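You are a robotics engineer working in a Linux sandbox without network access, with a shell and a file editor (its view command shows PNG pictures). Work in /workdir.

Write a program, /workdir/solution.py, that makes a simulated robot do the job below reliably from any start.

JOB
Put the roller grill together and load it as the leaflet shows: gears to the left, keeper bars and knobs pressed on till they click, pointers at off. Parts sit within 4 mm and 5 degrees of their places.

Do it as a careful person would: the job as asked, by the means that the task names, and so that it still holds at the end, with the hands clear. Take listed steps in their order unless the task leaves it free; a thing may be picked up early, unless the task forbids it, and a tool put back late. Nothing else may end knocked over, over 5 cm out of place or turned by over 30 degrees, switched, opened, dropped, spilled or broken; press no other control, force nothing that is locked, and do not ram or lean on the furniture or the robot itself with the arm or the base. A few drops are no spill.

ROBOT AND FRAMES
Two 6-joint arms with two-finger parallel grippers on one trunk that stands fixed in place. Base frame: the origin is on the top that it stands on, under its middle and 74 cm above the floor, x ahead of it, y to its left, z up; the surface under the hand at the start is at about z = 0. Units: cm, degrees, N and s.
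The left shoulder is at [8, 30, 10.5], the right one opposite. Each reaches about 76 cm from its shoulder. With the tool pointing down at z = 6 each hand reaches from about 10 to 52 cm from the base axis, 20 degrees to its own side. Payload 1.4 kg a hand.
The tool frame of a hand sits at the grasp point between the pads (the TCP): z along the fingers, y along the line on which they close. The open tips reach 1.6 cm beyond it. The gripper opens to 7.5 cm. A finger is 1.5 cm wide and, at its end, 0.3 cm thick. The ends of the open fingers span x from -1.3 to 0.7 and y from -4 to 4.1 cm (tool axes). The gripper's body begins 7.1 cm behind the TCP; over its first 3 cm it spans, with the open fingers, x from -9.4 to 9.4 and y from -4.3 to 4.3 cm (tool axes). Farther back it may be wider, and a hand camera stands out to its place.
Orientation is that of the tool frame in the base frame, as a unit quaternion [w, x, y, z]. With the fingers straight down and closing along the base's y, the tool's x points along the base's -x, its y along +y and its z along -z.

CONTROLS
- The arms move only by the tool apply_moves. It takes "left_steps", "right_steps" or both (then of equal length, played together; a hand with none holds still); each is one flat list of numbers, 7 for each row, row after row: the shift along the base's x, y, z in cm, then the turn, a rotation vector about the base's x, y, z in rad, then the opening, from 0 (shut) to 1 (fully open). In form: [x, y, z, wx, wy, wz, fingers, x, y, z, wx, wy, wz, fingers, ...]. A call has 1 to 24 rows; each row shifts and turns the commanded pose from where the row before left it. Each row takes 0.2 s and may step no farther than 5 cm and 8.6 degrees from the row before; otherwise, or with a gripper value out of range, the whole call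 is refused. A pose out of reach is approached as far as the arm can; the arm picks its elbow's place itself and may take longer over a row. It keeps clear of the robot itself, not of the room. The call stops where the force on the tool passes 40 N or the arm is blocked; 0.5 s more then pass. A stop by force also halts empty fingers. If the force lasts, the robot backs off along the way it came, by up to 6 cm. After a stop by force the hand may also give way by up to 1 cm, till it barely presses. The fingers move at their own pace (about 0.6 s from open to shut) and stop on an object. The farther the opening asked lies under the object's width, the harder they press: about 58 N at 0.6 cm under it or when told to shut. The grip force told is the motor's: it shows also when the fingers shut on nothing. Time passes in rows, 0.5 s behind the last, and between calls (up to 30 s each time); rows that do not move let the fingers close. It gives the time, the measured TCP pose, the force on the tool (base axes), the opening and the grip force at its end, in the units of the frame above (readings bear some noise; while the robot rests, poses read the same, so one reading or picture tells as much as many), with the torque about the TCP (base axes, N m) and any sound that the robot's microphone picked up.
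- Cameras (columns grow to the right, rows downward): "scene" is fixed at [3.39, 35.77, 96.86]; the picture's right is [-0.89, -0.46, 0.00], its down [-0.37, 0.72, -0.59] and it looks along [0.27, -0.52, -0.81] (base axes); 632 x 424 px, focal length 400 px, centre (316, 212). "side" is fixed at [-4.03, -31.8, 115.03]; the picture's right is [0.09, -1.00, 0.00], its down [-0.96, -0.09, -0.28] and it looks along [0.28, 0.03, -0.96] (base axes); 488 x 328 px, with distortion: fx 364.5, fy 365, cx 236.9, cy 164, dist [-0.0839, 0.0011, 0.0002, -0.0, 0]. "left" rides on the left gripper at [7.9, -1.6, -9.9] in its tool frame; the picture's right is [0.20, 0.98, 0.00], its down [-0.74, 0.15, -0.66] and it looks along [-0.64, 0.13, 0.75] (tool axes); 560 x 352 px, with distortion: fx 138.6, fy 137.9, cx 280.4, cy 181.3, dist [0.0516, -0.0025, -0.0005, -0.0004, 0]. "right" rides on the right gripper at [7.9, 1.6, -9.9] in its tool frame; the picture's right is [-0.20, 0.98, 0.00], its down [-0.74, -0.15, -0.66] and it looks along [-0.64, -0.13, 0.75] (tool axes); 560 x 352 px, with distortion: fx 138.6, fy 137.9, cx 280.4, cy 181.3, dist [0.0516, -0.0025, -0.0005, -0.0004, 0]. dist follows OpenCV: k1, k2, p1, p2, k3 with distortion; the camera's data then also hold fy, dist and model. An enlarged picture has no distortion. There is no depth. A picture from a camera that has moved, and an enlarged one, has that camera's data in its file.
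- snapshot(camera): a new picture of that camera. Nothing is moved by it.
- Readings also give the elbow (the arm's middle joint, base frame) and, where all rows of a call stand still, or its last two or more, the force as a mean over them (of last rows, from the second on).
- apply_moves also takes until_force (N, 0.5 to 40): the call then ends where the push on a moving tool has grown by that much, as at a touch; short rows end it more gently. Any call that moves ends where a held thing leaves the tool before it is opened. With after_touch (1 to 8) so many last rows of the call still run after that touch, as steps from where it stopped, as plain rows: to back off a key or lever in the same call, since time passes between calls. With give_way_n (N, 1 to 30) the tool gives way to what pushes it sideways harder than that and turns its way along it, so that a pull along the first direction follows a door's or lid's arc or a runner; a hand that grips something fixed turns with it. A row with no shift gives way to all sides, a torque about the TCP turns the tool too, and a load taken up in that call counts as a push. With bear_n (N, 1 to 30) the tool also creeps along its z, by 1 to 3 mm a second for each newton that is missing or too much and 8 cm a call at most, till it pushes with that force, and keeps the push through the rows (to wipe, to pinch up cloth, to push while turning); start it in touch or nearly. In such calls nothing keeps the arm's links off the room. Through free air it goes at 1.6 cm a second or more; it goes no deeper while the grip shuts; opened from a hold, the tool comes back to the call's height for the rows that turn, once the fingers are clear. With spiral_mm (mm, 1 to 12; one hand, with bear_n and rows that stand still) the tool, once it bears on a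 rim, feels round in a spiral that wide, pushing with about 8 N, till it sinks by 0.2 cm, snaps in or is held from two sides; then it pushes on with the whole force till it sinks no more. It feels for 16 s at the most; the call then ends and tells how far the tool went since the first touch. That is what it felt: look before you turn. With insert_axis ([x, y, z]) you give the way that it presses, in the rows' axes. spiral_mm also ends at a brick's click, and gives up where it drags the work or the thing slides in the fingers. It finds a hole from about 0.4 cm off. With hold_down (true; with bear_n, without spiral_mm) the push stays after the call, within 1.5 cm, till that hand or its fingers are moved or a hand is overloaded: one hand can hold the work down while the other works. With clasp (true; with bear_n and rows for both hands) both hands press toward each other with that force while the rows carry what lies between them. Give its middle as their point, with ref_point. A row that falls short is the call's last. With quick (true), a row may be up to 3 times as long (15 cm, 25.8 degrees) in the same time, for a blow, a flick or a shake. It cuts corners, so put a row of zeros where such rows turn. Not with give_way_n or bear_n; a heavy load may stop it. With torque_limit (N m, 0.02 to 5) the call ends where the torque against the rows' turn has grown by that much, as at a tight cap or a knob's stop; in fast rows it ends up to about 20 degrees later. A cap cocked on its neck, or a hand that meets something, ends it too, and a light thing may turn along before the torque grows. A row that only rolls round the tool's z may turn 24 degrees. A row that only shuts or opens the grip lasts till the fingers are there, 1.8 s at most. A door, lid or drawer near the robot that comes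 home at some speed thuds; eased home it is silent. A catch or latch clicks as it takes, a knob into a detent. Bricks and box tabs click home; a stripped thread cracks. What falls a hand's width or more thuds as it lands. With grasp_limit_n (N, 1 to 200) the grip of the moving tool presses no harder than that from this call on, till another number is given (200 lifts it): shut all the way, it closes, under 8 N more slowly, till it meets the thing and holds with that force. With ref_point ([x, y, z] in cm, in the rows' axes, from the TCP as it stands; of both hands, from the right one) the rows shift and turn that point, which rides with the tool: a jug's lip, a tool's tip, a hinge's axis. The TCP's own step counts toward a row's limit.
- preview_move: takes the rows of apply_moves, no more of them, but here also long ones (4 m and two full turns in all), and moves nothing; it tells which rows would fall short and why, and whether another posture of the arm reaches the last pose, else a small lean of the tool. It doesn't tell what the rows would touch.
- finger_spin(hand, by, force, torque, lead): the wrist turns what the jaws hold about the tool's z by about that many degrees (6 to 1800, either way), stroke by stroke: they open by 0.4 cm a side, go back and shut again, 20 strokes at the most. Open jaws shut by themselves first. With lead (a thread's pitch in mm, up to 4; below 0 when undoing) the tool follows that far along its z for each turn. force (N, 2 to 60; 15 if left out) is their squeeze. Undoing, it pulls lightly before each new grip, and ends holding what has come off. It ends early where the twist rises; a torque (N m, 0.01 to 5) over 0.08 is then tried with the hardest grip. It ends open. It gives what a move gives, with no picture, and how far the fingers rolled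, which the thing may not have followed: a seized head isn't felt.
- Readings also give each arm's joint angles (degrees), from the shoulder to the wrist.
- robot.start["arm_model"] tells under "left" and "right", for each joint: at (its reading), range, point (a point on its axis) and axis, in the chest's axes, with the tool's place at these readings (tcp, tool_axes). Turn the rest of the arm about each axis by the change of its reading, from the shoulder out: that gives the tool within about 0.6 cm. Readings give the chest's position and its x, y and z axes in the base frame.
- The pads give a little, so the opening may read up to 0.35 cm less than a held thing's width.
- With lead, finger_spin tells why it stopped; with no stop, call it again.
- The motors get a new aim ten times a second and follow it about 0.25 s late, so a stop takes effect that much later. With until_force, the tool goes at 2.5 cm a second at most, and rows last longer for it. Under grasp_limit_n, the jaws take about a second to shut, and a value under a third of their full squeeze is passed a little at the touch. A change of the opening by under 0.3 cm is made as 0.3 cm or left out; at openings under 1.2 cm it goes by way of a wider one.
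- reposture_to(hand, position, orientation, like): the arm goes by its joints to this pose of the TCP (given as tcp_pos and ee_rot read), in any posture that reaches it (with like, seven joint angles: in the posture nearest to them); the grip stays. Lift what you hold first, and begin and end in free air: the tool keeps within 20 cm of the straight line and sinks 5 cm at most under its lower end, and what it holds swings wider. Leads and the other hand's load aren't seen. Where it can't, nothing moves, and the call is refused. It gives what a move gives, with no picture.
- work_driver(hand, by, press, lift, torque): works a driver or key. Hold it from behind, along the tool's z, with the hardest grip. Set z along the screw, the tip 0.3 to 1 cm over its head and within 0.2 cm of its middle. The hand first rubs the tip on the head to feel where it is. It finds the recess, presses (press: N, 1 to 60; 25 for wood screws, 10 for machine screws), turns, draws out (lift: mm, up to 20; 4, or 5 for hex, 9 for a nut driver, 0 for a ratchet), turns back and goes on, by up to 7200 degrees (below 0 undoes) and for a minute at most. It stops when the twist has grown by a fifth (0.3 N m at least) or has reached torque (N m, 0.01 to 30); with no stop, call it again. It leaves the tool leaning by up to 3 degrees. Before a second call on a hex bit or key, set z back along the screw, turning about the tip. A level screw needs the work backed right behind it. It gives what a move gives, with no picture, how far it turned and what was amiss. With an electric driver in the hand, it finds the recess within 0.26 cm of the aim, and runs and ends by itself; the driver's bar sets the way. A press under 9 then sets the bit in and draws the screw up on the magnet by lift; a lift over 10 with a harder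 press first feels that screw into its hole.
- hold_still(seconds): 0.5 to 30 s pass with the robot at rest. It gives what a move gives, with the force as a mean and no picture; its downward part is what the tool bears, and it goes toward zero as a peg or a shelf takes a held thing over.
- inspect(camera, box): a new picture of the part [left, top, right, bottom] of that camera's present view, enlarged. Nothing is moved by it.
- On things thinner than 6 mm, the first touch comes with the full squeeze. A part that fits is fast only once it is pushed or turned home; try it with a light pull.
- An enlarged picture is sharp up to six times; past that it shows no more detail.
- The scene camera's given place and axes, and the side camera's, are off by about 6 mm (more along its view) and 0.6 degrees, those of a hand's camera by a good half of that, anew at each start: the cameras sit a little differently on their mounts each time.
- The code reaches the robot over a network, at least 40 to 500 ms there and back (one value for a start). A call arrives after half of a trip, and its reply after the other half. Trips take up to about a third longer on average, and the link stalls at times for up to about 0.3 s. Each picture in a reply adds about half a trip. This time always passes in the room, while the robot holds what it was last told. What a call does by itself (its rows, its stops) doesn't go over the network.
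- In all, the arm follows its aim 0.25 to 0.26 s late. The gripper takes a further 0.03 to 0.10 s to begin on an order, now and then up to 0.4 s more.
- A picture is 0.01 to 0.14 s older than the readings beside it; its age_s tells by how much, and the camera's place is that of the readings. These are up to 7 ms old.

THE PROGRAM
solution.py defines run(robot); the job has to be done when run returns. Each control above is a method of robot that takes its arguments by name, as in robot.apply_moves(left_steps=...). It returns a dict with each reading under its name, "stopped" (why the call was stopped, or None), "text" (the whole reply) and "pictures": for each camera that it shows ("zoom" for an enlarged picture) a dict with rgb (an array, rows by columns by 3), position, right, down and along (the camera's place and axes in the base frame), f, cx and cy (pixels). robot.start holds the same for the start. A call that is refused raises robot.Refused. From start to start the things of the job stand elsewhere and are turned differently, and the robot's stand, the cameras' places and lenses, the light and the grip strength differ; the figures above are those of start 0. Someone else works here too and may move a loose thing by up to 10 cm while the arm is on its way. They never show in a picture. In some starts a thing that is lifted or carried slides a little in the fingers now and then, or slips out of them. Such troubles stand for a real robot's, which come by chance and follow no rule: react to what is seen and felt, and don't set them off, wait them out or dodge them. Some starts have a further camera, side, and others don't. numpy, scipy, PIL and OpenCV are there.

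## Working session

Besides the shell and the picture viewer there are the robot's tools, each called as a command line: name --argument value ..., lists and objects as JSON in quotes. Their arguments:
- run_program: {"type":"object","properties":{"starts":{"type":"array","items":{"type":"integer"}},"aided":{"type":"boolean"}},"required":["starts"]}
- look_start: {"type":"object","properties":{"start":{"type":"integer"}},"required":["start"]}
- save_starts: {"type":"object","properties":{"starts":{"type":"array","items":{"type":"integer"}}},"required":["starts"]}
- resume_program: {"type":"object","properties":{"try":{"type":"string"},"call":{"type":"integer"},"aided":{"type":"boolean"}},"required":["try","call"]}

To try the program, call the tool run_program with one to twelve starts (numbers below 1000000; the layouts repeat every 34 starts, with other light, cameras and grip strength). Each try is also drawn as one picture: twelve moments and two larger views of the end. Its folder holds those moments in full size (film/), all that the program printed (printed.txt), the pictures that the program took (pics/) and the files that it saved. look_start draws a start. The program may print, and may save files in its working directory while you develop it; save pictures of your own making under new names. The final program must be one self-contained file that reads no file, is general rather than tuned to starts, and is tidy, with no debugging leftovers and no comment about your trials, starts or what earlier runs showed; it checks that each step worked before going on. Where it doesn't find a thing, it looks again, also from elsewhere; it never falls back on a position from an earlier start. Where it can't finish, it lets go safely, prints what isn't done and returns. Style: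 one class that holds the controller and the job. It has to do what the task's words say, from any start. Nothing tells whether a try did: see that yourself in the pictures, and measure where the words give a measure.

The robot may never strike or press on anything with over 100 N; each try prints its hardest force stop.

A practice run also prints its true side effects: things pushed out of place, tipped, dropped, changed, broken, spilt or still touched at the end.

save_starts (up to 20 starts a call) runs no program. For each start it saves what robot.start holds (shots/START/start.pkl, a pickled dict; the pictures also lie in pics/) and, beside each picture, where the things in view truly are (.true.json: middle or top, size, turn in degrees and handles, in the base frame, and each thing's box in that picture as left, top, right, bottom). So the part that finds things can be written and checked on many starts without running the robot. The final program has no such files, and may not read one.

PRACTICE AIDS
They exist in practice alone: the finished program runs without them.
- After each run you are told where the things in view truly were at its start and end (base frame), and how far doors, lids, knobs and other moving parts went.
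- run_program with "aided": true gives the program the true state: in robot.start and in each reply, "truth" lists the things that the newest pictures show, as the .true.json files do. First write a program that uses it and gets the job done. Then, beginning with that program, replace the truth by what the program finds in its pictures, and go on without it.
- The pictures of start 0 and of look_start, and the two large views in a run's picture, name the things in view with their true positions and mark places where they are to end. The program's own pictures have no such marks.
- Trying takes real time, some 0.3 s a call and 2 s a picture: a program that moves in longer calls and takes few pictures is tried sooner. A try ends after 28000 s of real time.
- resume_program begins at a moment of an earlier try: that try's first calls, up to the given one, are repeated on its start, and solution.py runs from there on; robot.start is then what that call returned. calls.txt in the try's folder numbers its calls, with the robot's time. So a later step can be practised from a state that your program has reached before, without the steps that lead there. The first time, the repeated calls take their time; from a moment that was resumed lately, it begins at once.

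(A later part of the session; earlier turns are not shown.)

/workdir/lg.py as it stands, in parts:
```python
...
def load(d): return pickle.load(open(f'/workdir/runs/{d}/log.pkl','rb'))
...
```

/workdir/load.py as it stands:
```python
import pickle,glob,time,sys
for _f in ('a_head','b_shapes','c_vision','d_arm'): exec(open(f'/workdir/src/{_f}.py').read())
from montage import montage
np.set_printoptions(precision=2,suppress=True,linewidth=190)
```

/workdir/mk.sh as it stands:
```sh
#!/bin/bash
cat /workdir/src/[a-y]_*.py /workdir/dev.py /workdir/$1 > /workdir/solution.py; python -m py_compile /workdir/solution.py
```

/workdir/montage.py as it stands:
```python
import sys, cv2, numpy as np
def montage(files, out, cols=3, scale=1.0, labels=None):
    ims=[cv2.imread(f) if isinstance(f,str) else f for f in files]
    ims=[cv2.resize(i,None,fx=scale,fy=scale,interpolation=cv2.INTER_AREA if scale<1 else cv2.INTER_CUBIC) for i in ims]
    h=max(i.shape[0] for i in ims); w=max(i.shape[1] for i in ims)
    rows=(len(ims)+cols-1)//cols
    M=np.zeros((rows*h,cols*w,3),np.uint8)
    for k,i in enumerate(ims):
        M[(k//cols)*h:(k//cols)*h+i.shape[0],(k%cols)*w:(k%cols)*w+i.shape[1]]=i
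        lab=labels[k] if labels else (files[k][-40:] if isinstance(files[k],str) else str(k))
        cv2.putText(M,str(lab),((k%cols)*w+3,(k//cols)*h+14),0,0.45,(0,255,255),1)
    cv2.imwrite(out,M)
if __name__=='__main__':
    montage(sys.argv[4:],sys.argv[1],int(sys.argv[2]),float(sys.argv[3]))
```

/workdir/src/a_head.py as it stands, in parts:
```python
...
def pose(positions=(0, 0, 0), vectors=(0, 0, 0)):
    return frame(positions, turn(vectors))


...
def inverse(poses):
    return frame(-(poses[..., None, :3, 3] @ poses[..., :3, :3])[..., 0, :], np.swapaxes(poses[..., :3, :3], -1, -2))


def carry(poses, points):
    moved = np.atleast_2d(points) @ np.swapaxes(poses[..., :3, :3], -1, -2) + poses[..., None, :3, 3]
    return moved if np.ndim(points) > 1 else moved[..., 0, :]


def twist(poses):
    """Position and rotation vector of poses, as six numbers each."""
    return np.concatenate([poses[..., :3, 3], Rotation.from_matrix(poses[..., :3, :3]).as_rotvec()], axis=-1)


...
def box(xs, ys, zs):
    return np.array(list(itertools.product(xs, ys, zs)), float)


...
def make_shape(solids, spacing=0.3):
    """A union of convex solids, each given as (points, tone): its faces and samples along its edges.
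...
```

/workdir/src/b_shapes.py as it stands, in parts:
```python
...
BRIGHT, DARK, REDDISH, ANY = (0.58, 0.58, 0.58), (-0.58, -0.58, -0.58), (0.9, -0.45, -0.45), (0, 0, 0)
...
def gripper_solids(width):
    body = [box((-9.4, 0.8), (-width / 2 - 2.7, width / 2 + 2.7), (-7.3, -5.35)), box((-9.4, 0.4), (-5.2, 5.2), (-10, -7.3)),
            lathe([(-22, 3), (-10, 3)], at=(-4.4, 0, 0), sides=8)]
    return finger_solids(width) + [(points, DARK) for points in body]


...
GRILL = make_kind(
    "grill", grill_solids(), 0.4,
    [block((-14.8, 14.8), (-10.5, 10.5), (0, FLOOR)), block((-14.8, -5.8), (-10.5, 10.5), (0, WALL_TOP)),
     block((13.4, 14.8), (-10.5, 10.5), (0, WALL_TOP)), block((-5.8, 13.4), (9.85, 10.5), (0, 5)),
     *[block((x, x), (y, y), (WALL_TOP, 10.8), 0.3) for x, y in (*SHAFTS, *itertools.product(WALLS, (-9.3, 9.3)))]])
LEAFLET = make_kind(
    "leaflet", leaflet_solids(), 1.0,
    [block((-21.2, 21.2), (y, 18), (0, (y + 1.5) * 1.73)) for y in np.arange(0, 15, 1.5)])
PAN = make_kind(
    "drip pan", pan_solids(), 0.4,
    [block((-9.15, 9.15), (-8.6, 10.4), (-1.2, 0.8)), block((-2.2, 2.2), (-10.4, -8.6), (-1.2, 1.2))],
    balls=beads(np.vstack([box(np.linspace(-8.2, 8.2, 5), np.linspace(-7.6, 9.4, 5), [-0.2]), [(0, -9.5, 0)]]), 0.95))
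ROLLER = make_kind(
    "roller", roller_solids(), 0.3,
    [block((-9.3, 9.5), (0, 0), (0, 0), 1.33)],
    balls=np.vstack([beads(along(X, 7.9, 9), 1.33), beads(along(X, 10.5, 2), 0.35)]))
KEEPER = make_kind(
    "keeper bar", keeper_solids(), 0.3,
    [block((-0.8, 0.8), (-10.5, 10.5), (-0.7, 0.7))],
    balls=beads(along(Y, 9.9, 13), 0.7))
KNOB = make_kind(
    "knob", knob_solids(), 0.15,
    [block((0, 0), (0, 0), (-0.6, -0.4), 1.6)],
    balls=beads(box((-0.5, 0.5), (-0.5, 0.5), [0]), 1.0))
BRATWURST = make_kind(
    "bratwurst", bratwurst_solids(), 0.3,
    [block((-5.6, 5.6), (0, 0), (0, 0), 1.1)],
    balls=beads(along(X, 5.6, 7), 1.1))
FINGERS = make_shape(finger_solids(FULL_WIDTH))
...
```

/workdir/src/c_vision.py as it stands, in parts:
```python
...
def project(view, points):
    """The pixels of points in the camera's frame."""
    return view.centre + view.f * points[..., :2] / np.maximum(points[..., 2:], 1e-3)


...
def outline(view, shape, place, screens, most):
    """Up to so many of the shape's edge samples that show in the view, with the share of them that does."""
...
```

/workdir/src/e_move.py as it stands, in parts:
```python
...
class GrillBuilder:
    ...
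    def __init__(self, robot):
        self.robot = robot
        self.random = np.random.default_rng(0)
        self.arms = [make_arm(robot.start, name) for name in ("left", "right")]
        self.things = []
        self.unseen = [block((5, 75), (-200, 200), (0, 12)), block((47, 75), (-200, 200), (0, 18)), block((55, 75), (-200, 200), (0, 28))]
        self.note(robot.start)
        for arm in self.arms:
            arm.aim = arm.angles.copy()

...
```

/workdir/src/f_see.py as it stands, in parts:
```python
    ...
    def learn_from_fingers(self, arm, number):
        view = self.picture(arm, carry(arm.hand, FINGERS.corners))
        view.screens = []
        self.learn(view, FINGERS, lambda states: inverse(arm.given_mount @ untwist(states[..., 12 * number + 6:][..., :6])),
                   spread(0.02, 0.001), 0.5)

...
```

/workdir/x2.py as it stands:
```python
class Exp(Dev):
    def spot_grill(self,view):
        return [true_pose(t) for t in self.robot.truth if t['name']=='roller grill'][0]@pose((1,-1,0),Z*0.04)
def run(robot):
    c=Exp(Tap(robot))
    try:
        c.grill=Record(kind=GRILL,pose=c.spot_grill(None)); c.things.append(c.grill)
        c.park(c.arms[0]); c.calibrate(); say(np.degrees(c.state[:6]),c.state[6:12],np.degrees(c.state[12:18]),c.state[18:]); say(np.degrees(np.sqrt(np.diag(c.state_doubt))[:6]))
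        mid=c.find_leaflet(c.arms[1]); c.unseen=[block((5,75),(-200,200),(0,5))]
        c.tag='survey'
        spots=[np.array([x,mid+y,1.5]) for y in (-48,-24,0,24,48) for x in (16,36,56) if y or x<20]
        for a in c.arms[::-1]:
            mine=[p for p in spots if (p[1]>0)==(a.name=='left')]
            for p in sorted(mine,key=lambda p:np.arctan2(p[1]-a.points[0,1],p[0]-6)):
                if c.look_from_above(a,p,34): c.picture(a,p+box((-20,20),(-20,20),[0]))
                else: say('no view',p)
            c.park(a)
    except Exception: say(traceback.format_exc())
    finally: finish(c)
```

```bash
cd /workdir; cat >> load.py <<'EOF'
KINDS={k.name:k.shape for k in (GRILL,LEAFLET,PAN,ROLLER,KEEPER,KNOB,BRATWURST)}; KINDS['fingers']=FINGERS
def shots(run): return pickle.load(open(glob.glob(f'/workdir/runs/{run}/shots.pkl')[0],'rb'))
def view_of(s):
    v=Record(eye=s['eye'],f=s['f'],centre=s['centre'],colours=cv2.imdecode(s['png'],1).astype(np.float32)+25)
    v.screens=[(make_shape(gripper_solids(s['width']),20),s['hand'],0.25)]; return v
def brief(T): t=twist(T); return np.r_[t[:3],np.degrees(t[3:])]
def overlay(view,shape,place,screens=(),im=None,col=(0,255,0),z=1):
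    if im is None: im=cv2.resize(np.ascontiguousarray((view.colours-25).astype(np.uint8)[:,:,::-1]),None,fx=z,fy=z,interpolation=cv2.INTER_CUBIC)
    l=outline(view,shape,place,[*view.screens,*screens],700)
    for u in ((project(view,carry(inverse(view.eye)@place,l.points))+0.5)*z).astype(int): im[u[1],u[0]:u[0]+1+(z>1)]=col
    return im
def true_pose(t):
    c=np.array(t['centre'],float)
    if t['name']=='roller grill': c[2]=0
    return pose(c,Z*np.radians(t['yaw']))
EOF
cat > sv.py <<'EOF'
# sv.py run cols zoom ids...  -> m.png with last fit of each name drawn
exec(open('/workdir/load.py').read())
S=shots(sys.argv[1]); z=float(sys.argv[3]); ims=[]; labs=[]
for i in map(int,sys.argv[4:]):
    s=S[i]; v=view_of(s); im=cv2.resize(np.ascontiguousarray((v.colours-25).astype(np.uint8)[:,:,::-1]),None,fx=z,fy=z,interpolation=cv2.INTER_CUBIC if z>=1 else cv2.INTER_AREA); lab=f'v{i}'
    for f in {f['name']:f for f in s['fits']}.values() if s['tag']!='survey' else s['fits']:
        if f['name']=='fingers': v.screens=[]
        overlay(v,KINDS[f['name']],f['pose'],[(KINDS[n],p,g) for n,p,g in f['screens'] if n],im,(0,255,0) if f['name']=='grill' else (255,255,0),z); lab+=f" {f['name'][:4]} {f['score']:.2f}"
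    ims.append(im); labs.append(lab)
montage(ims,'/workdir/m.png',int(sys.argv[2]),1,labs)
EOF
sed -i 's/block((5, 75), (-200, 200), (0, 12))/block((17, 75), (-200, 200), (0, 11.5))/' src/e_move.py; sed -i 's/c.unseen=\[block((5,75),(-200,200),(0,5))\]/c.unseen=[block((-9,75),(-200,200),(0,5))]/' x2.py; python sv.py 012_start14 2 1.4 1 9
```

```text
(no output)
```

View /workdir/m.png

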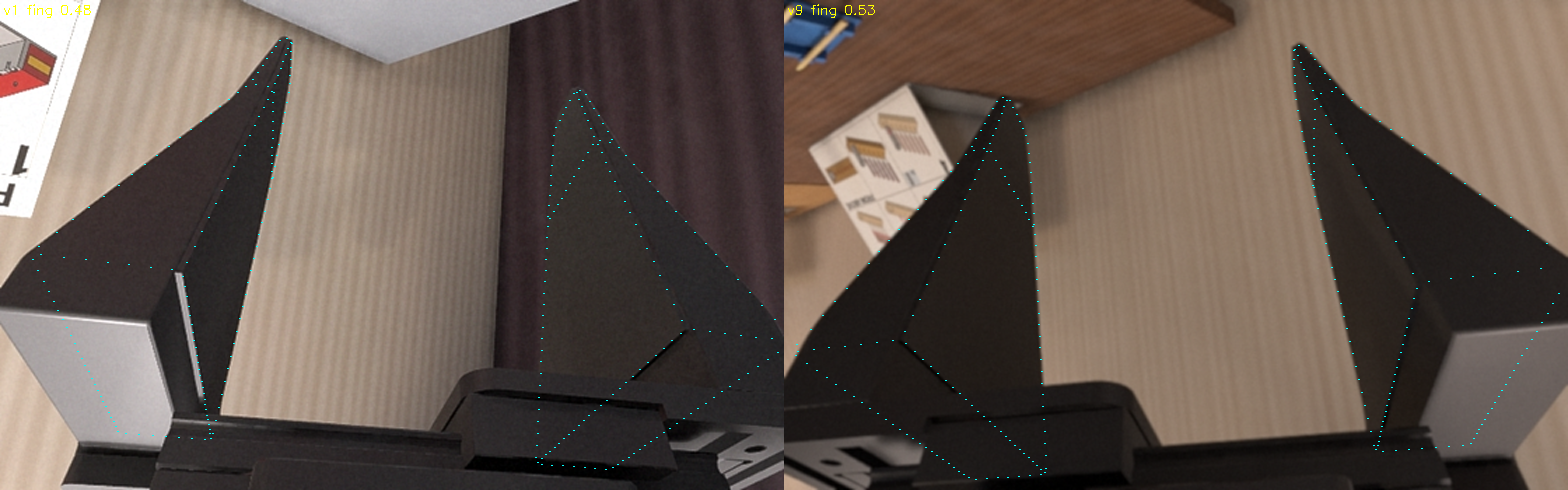

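```bash
cd /workdir; python - <<'EOF'
def sub(f,a,b):
    s=open(f).read(); assert a in s,(f,a); open(f,'w').write(s.replace(a,b))
sub('src/f_see.py','''        view.screens = []
''','''        view.screens = [(make_shape([(box((-9, 0.8), (-8, 8), (-9, -4.6)), DARK)], 20), arm.hand, 0)]
''')
EOF
cat > ed.py <<'EOF'
def sub(f,a,b):
    f='/workdir/'+f; s=open(f).read(); assert s.count(a)==1,(f,s.count(a),a); open(f,'w').write(s.replace(a,b))
def cut(f,a,b,new):
    """replace from marker a up to (not including) marker b"""
    f='/workdir/'+f; s=open(f).read(); i=s.index(a); j=s.index(b,i+1) if b else len(s); open(f,'w').write(s[:i]+new+s[j:])
EOF
./mk.sh x2.py
```

```text
(no output)
```

run_program --starts '[5,14]' --aided true

```text
start 5: the program ran to its end; ended at 146 s after 70 calls; force stops 0; side effects: none; picture: runs/013_start5/film.png
truly, at the start (base frame, cm): roller grill middle [39.2, -9.4, 5.6], turned -92.0 degrees; drip pan middle [29.0, -37.4, 1.2], turned -97.0 degrees; steel roller middle [13.3, 15.1, 1.4], turned 101.0 degrees; steel roller middle [29.2, 20.3, 2.7], turned -73.0 degrees; steel roller middle [33.8, 21.6, 2.7], turned -73.0 degrees; steel roller middle [38.4, 23.0, 2.7], turned -73.0 degrees; steel roller middle [43.0, 24.4, 2.7], turned -73.0 degrees; bratwurst middle [51.9, -32.1, 2.1], turned 1.0 degrees; bratwurst middle [52.0, -36.5, 2.1], turned 1.0 degrees; bratwurst middle [52.1, -40.9, 2.1], turned 1.0 degrees; bratwurst middle [65.5, -48.1, 1.1], turned -56.0 degrees; keeper bar middle [32.3, -51.5, 0.7], turned -91.0 degrees; dial knob middle [56.3, 20.0, 1.0], turned -71.0 degrees; keeper bar middle [21.3, -59.4, 0.7], turned 66.0 degrees; dial knob middle [62.3, 29.8, 1.0], turned 73.0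 degrees; roller rest middle [33.8, 21.6, 1.4], turned -73.0 degrees
truly, at the end (base frame, cm): roller grill middle [39.2, -9.4, 5.6], turned -92.0 degrees; drip pan middle [29.0, -37.4, 1.2], turned -97.0 degrees; steel roller middle [13.3, 15.1, 1.4], turned 101.0 degrees; steel roller middle [29.2, 20.3, 2.7], turned -73.0 degrees; steel roller middle [33.8, 21.6, 2.7], turned -73.0 degrees; steel roller middle [38.4, 23.0, 2.7], turned -73.0 degrees; steel roller middle [43.0, 24.4, 2.7], turned -73.0 degrees; bratwurst middle [51.9, -32.1, 2.1], turned 1.0 degrees; bratwurst middle [52.0, -36.5, 2.1], turned 1.0 degrees; bratwurst middle [52.1, -40.9, 2.1], turned 1.0 degrees; bratwurst middle [65.5, -48.1, 1.1], turned -56.0 degrees; keeper bar middle [32.3, -51.5, 0.7], turned -91.0 degrees; dial knob middle [56.3, 20.0, 1.0], turned -71.0 degrees; keeper bar middle [21.3, -59.4, 0.7], turned 66.0 degrees; dial knob middle [62.3, 29.8, 1.0], turned 73.0 degrees; sausage board middle [52.0, -38.7, 1.1], turned 1.0 degrees

start 14: the program ran to its end; ended at 148 s after 69 calls; force stops 0; side effects: none; picture: runs/013_start14/film.png
truly, at the start (base frame, cm): roller grill middle [38.4, 22.6, 5.6], turned -91.0 degrees; drip pan middle [19.6, -6.1, 1.2], turned 89.0 degrees; steel roller middle [18.8, 46.1, 1.4], turned -113.0 degrees; steel roller middle [31.4, 53.5, 2.7], turned -94.0 degrees; steel roller middle [36.2, 53.2, 2.7], turned -94.0 degrees; steel roller middle [41.0, 52.8, 2.7], turned -94.0 degrees; steel roller middle [45.8, 52.5, 2.7], turned -94.0 degrees; bratwurst middle [37.8, -2.4, 1.1], turned 75.0 degrees; bratwurst middle [52.5, -8.3, 2.1], turned 0.0 degrees; bratwurst middle [33.1, -25.5, 1.1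], turned 164.0 degrees; bratwurst middle [54.7, -24.6, 1.1], turned 160.0 degrees; keeper bar middle [32.5, -19.8, 0.7], turned -90.0 degrees; dial knob middle [56.9, 47.6, 1.0], turned 150.0 degrees; keeper bar middle [25.4, -35.0, 0.7], turned 102.0 degrees; dial knob middle [61.3, 54.8, 1.0], turned -56.0 degrees; roller rest middle [36.2, 53.2, 1.4], turned -94.0 degrees
truly, at the end (base frame, cm): roller grill middle [38.4, 22.6, 5.6], turned -91.0 degrees; drip pan middle [19.6, -6.1, 1.2], turned 89.0 degrees; steel roller middle [18.8, 46.1, 1.4], turned -113.0 degrees; steel roller middle [31.4, 53.5, 2.7], turned -94.0 degrees; steel roller middle [36.2, 53.2, 2.7], turned -94.0 degrees; steel roller middle [41.0, 52.8, 2.7], turned -94.0 degrees; steel roller middle [45.8, 52.5, 2.7], turned -94.0 degrees; bratwurst middle [37.8, -2.4, 1.1], turned 75.0 degrees; bratwurst middle [52.5, -8.3, 2.1], turned 0.0 degrees; bratwurst middle [33.1, -25.5, 1.1], turned 164.0 degrees; bratwurst middle [54.7, -24.6, 1.1], turned 160.0 degrees; keeper bar middle [32.5, -19.8, 0.7], turned -90.0 degrees; dial knob middle [56.9, 47.6, 1.0], turned 150.0 degrees; keeper bar middle [25.4, -35.0, 0.7], turned 102.0 degrees; dial knob middle [61.3, 54.8, 1.0], turned -56.0 degrees; roller rest middle [36.2, 53.2, 1.4], turned -94.0 degrees
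```

```bash
cd /workdir; cut -c1-200 runs/013_start5/log.txt | head -40; cut -c1-200 runs/013_start14/log.txt | head -30
```

```text
[6 0s] v0 grill 0.81 sh0.83 d [-0.26  0.04 -0.22 -1.92 -1.46 -2.03] err [ 0.74 -0.97 -0.22 -1.89 -1.5   0.27]
[7 0s] v1 fingers 0.65 sh0.50 d [-0.5   0.35  0.31  0.04 -0.01 -0.09] 
[11 1s] v2 grill 0.80 sh0.85 d [-0.32  0.26 -0.52  0.57 -0.02  0.59] err [-0.61  0.78 -0.52  0.57 -0.02  0.46]
[12 1s] v3 fingers 0.53 sh0.50 d [ 0.   -0.01 -0.02  0.04  0.06 -0.01] 
[14 1s] v4 grill 0.81 sh0.70 d [ 0.09 -0.23 -0.31 -0.55  0.06  0.3 ] err [-0.42  0.02 -0.31 -0.55  0.06  0.51]
[16 1s] v5 grill 0.78 sh0.78 d [ 0.11 -0.21  0.15 -0.18  0.   -0.35] err [-0.18  0.14  0.15 -0.18  0.   -0.33]
[20 1s] v6 grill 0.82 sh0.97 d [ 0.24 -0.05  0.16 -0.34 -0.2   0.04] err [-0.01  0.23  0.16 -0.34 -0.2  -0.15]
[22 1s] v7 grill 0.81 sh0.78 d [-0.08  0.32  0.05  0.09 -0.21  0.3 ] err [-0.33  0.62  0.05  0.09 -0.21  0.16]
[26 1s] v8 grill 0.79 sh0.79 d [ 1.17  1.1  -0.54  1.87 -1.68 -1.69] err [ 0.86  1.47 -0.54  1.87 -1.68 -1.61]
[27 1s] v9 fingers 0.62 sh0.50 d [-0.63  0.17  0.26  0.59  0.13  0.51] 
[29 1s] v10 grill 0.79 sh0.79 d [ 0.43  0.08 -0.13 -0.41 -0.21 -0.5 ] err [ 0.5  -0.04 -0.13 -0.41 -0.21 -1.14]
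[30 1s] v11 fingers 0.67 sh0.50 d [-0.02 -0.03  0.04  0.04  0.07 -0.24] 
[34 1s] v12 grill 0.82 sh0.59 d [-0.37 -0.05 -0.08 -0.17  0.65  0.19] err [-0.23 -0.17 -0.08 -0.17  0.65 -0.44]
[36 2s] v13 grill 0.80 sh0.97 d [ 0.06 -0.01  0.16 -0.04  0.13  0.  ] err [ 0.26 -0.17  0.16 -0.04  0.13 -0.65]
[38 2s] v14 grill 0.78 sh0.71 d [ 0.18 -0.01 -0.05 -0.19  0.17 -0.03] err [ 0.38 -0.13 -0.05 -0.19  0.17 -0.62]
[40 2s] v15 grill 0.81 sh0.94 d [ 0.02 -0.08  0.11 -0.23  0.23 -0.01] err [ 0.24 -0.21  0.11 -0.22  0.23 -0.58]
[40 2s] [-1.2   0.9  -0.79  0.38  1.56  0.46] [-0.22 -0.15 -0.53  0.01 -0.    0.  ] [-1.71  0.04  0.28  1.41  2.81 -2.25] [-0.19 -0.04 -0.65  0.    0.01  0.   39.08 -9.65 -1.61]
[40 2s] [0.11 0.2  0.29 0.19 0.11 0.22]
[42 2s] v16 leaflet 0.86 sh0.51 d [ 0.74  1.92  0.4   0.01  0.36 -1.44] 
[49 2s] no view [ 16.   -30.39   1.5 ]
[68 3s] no view [16.   41.61  1.5 ]
[70 3s] end 146.4
[5 0s] v0 grill 0.82 sh0.68 d [ 0.25  0.97  0.02 -0.79 -2.59 -1.61] err [ 1.21 -0.02  0.02 -0.74 -2.61  0.68]
[6 0s] v1 fingers 0.60 sh0.58 d [ 0.2   0.28 -0.04 -0.01  0.5  -0.17] 
[8 1s] v2 grill 0.79 sh0.89 d [-0.06  0.07  0.08  0.05  0.11 -0.03] err [-0.7   0.21  0.08  0.05  0.11  0.17]
[9 1s] v3 fingers 0.58 sh0.50 d [ 0.02  0.01 -0.05 -0.11  0.08 -0.03] 
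[13 1s] v4 grill 0.81 sh0.73 d [-0.07 -0.19 -0.12  0.22  0.28  0.15] err [-0.61  0.03 -0.12  0.22  0.28  0.15]
[15 1s] v5 grill 0.81 sh0.73 d [ 0.36 -0.15 -0.02 -0.19 -0.25 -0.45] err [-0.21  0.01 -0.02 -0.19 -0.25 -0.04]
[17 1s] v6 grill 0.82 sh0.92 d [-0.14 -0.17 -0.13 -0.49  0.04  0.16] err [-0.67  0.01 -0.13 -0.49  0.04  0.62]
[20 1s] v7 grill 0.77 sh0.81 d [ 0.05 -0.14 -0.03 -0.15 -0.1  -0.19] err [-0.45  0.01 -0.03 -0.15 -0.1   0.11]
[24 1s] v8 grill 0.78 sh0.91 d [ 0.66 -0.3   0.31 -3.03  0.48 -2.52] err [ 0.15 -0.15  0.31 -3.04  0.47 -2.23]
[25 1s] v9 fingers 0.58 sh0.58 d [ 0.22  0.03 -0.32 -0.    0.28 -0.23] 
[27 1s] v10 grill 0.75 sh0.90 d [-0.02  0.09  0.5   0.14  0.44 -0.51] err [-0.28  0.19  0.5   0.14  0.44 -0.66]
[28 1s] v11 fingers 0.61 sh0.51 d [ 0.02  0.01 -0.05  0.05 -0.02  0.1 ] 
[32 1s] v12 grill 0.78 sh0.91 d [ 0.25  0.17  0.7  -0.01  0.83 -0.2 ] err [-0.12  0.29  0.7  -0.01  0.83 -0.09]
[34 2s] v13 grill 0.75 sh0.79 d [ 0.13  0.09  0.01 -0.28  0.24  0.2 ] err [-0.47  0.27  0.01 -0.28  0.24  0.9 ]
[36 2s] v14 grill 0.77 sh0.95 d [-0.12 -0.31  0.2  -0.62  0.33  0.11] err [-0.77 -0.11  0.2  -0.62  0.32  0.97]
[40 2s] v15 grill 0.76 sh0.85 d [-0.12  0.34  0.19 -0.09  0.48 -0.11] err [-0.79  0.55  0.19 -0.09  0.48  0.85]
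[40 2s] [ 0.06  0.07 -0.13  0.29  2.28  0.65] [-0.31 -0.02  0.23 -0.   -0.01  0.  ] [ 0.72  1.6  -1.63 -0.52  0.16 -3.83] [-0.08 -0.17  0.42 -0.    0.    0.   38.63 23.26 -1.57]
[40 2s] [0.19 0.14 0.16 0.13 0.09 0.21]
[42 2s] v16 leaflet 0.86 sh0.80 d [ 5.39  1.42  0.23  0.04 -0.17  3.46] 
[46 2s] no view [ 16.   -26.13   1.5 ]
[53 2s] no view [16.   21.87  1.5 ]
[69 2s] end 148.2
```

```bash
cd /workdir; python sv.py 013_start5 4 0.8 16 17 18 19 20 21 22 23 24 25 26 27
```

```text
(no output)
```

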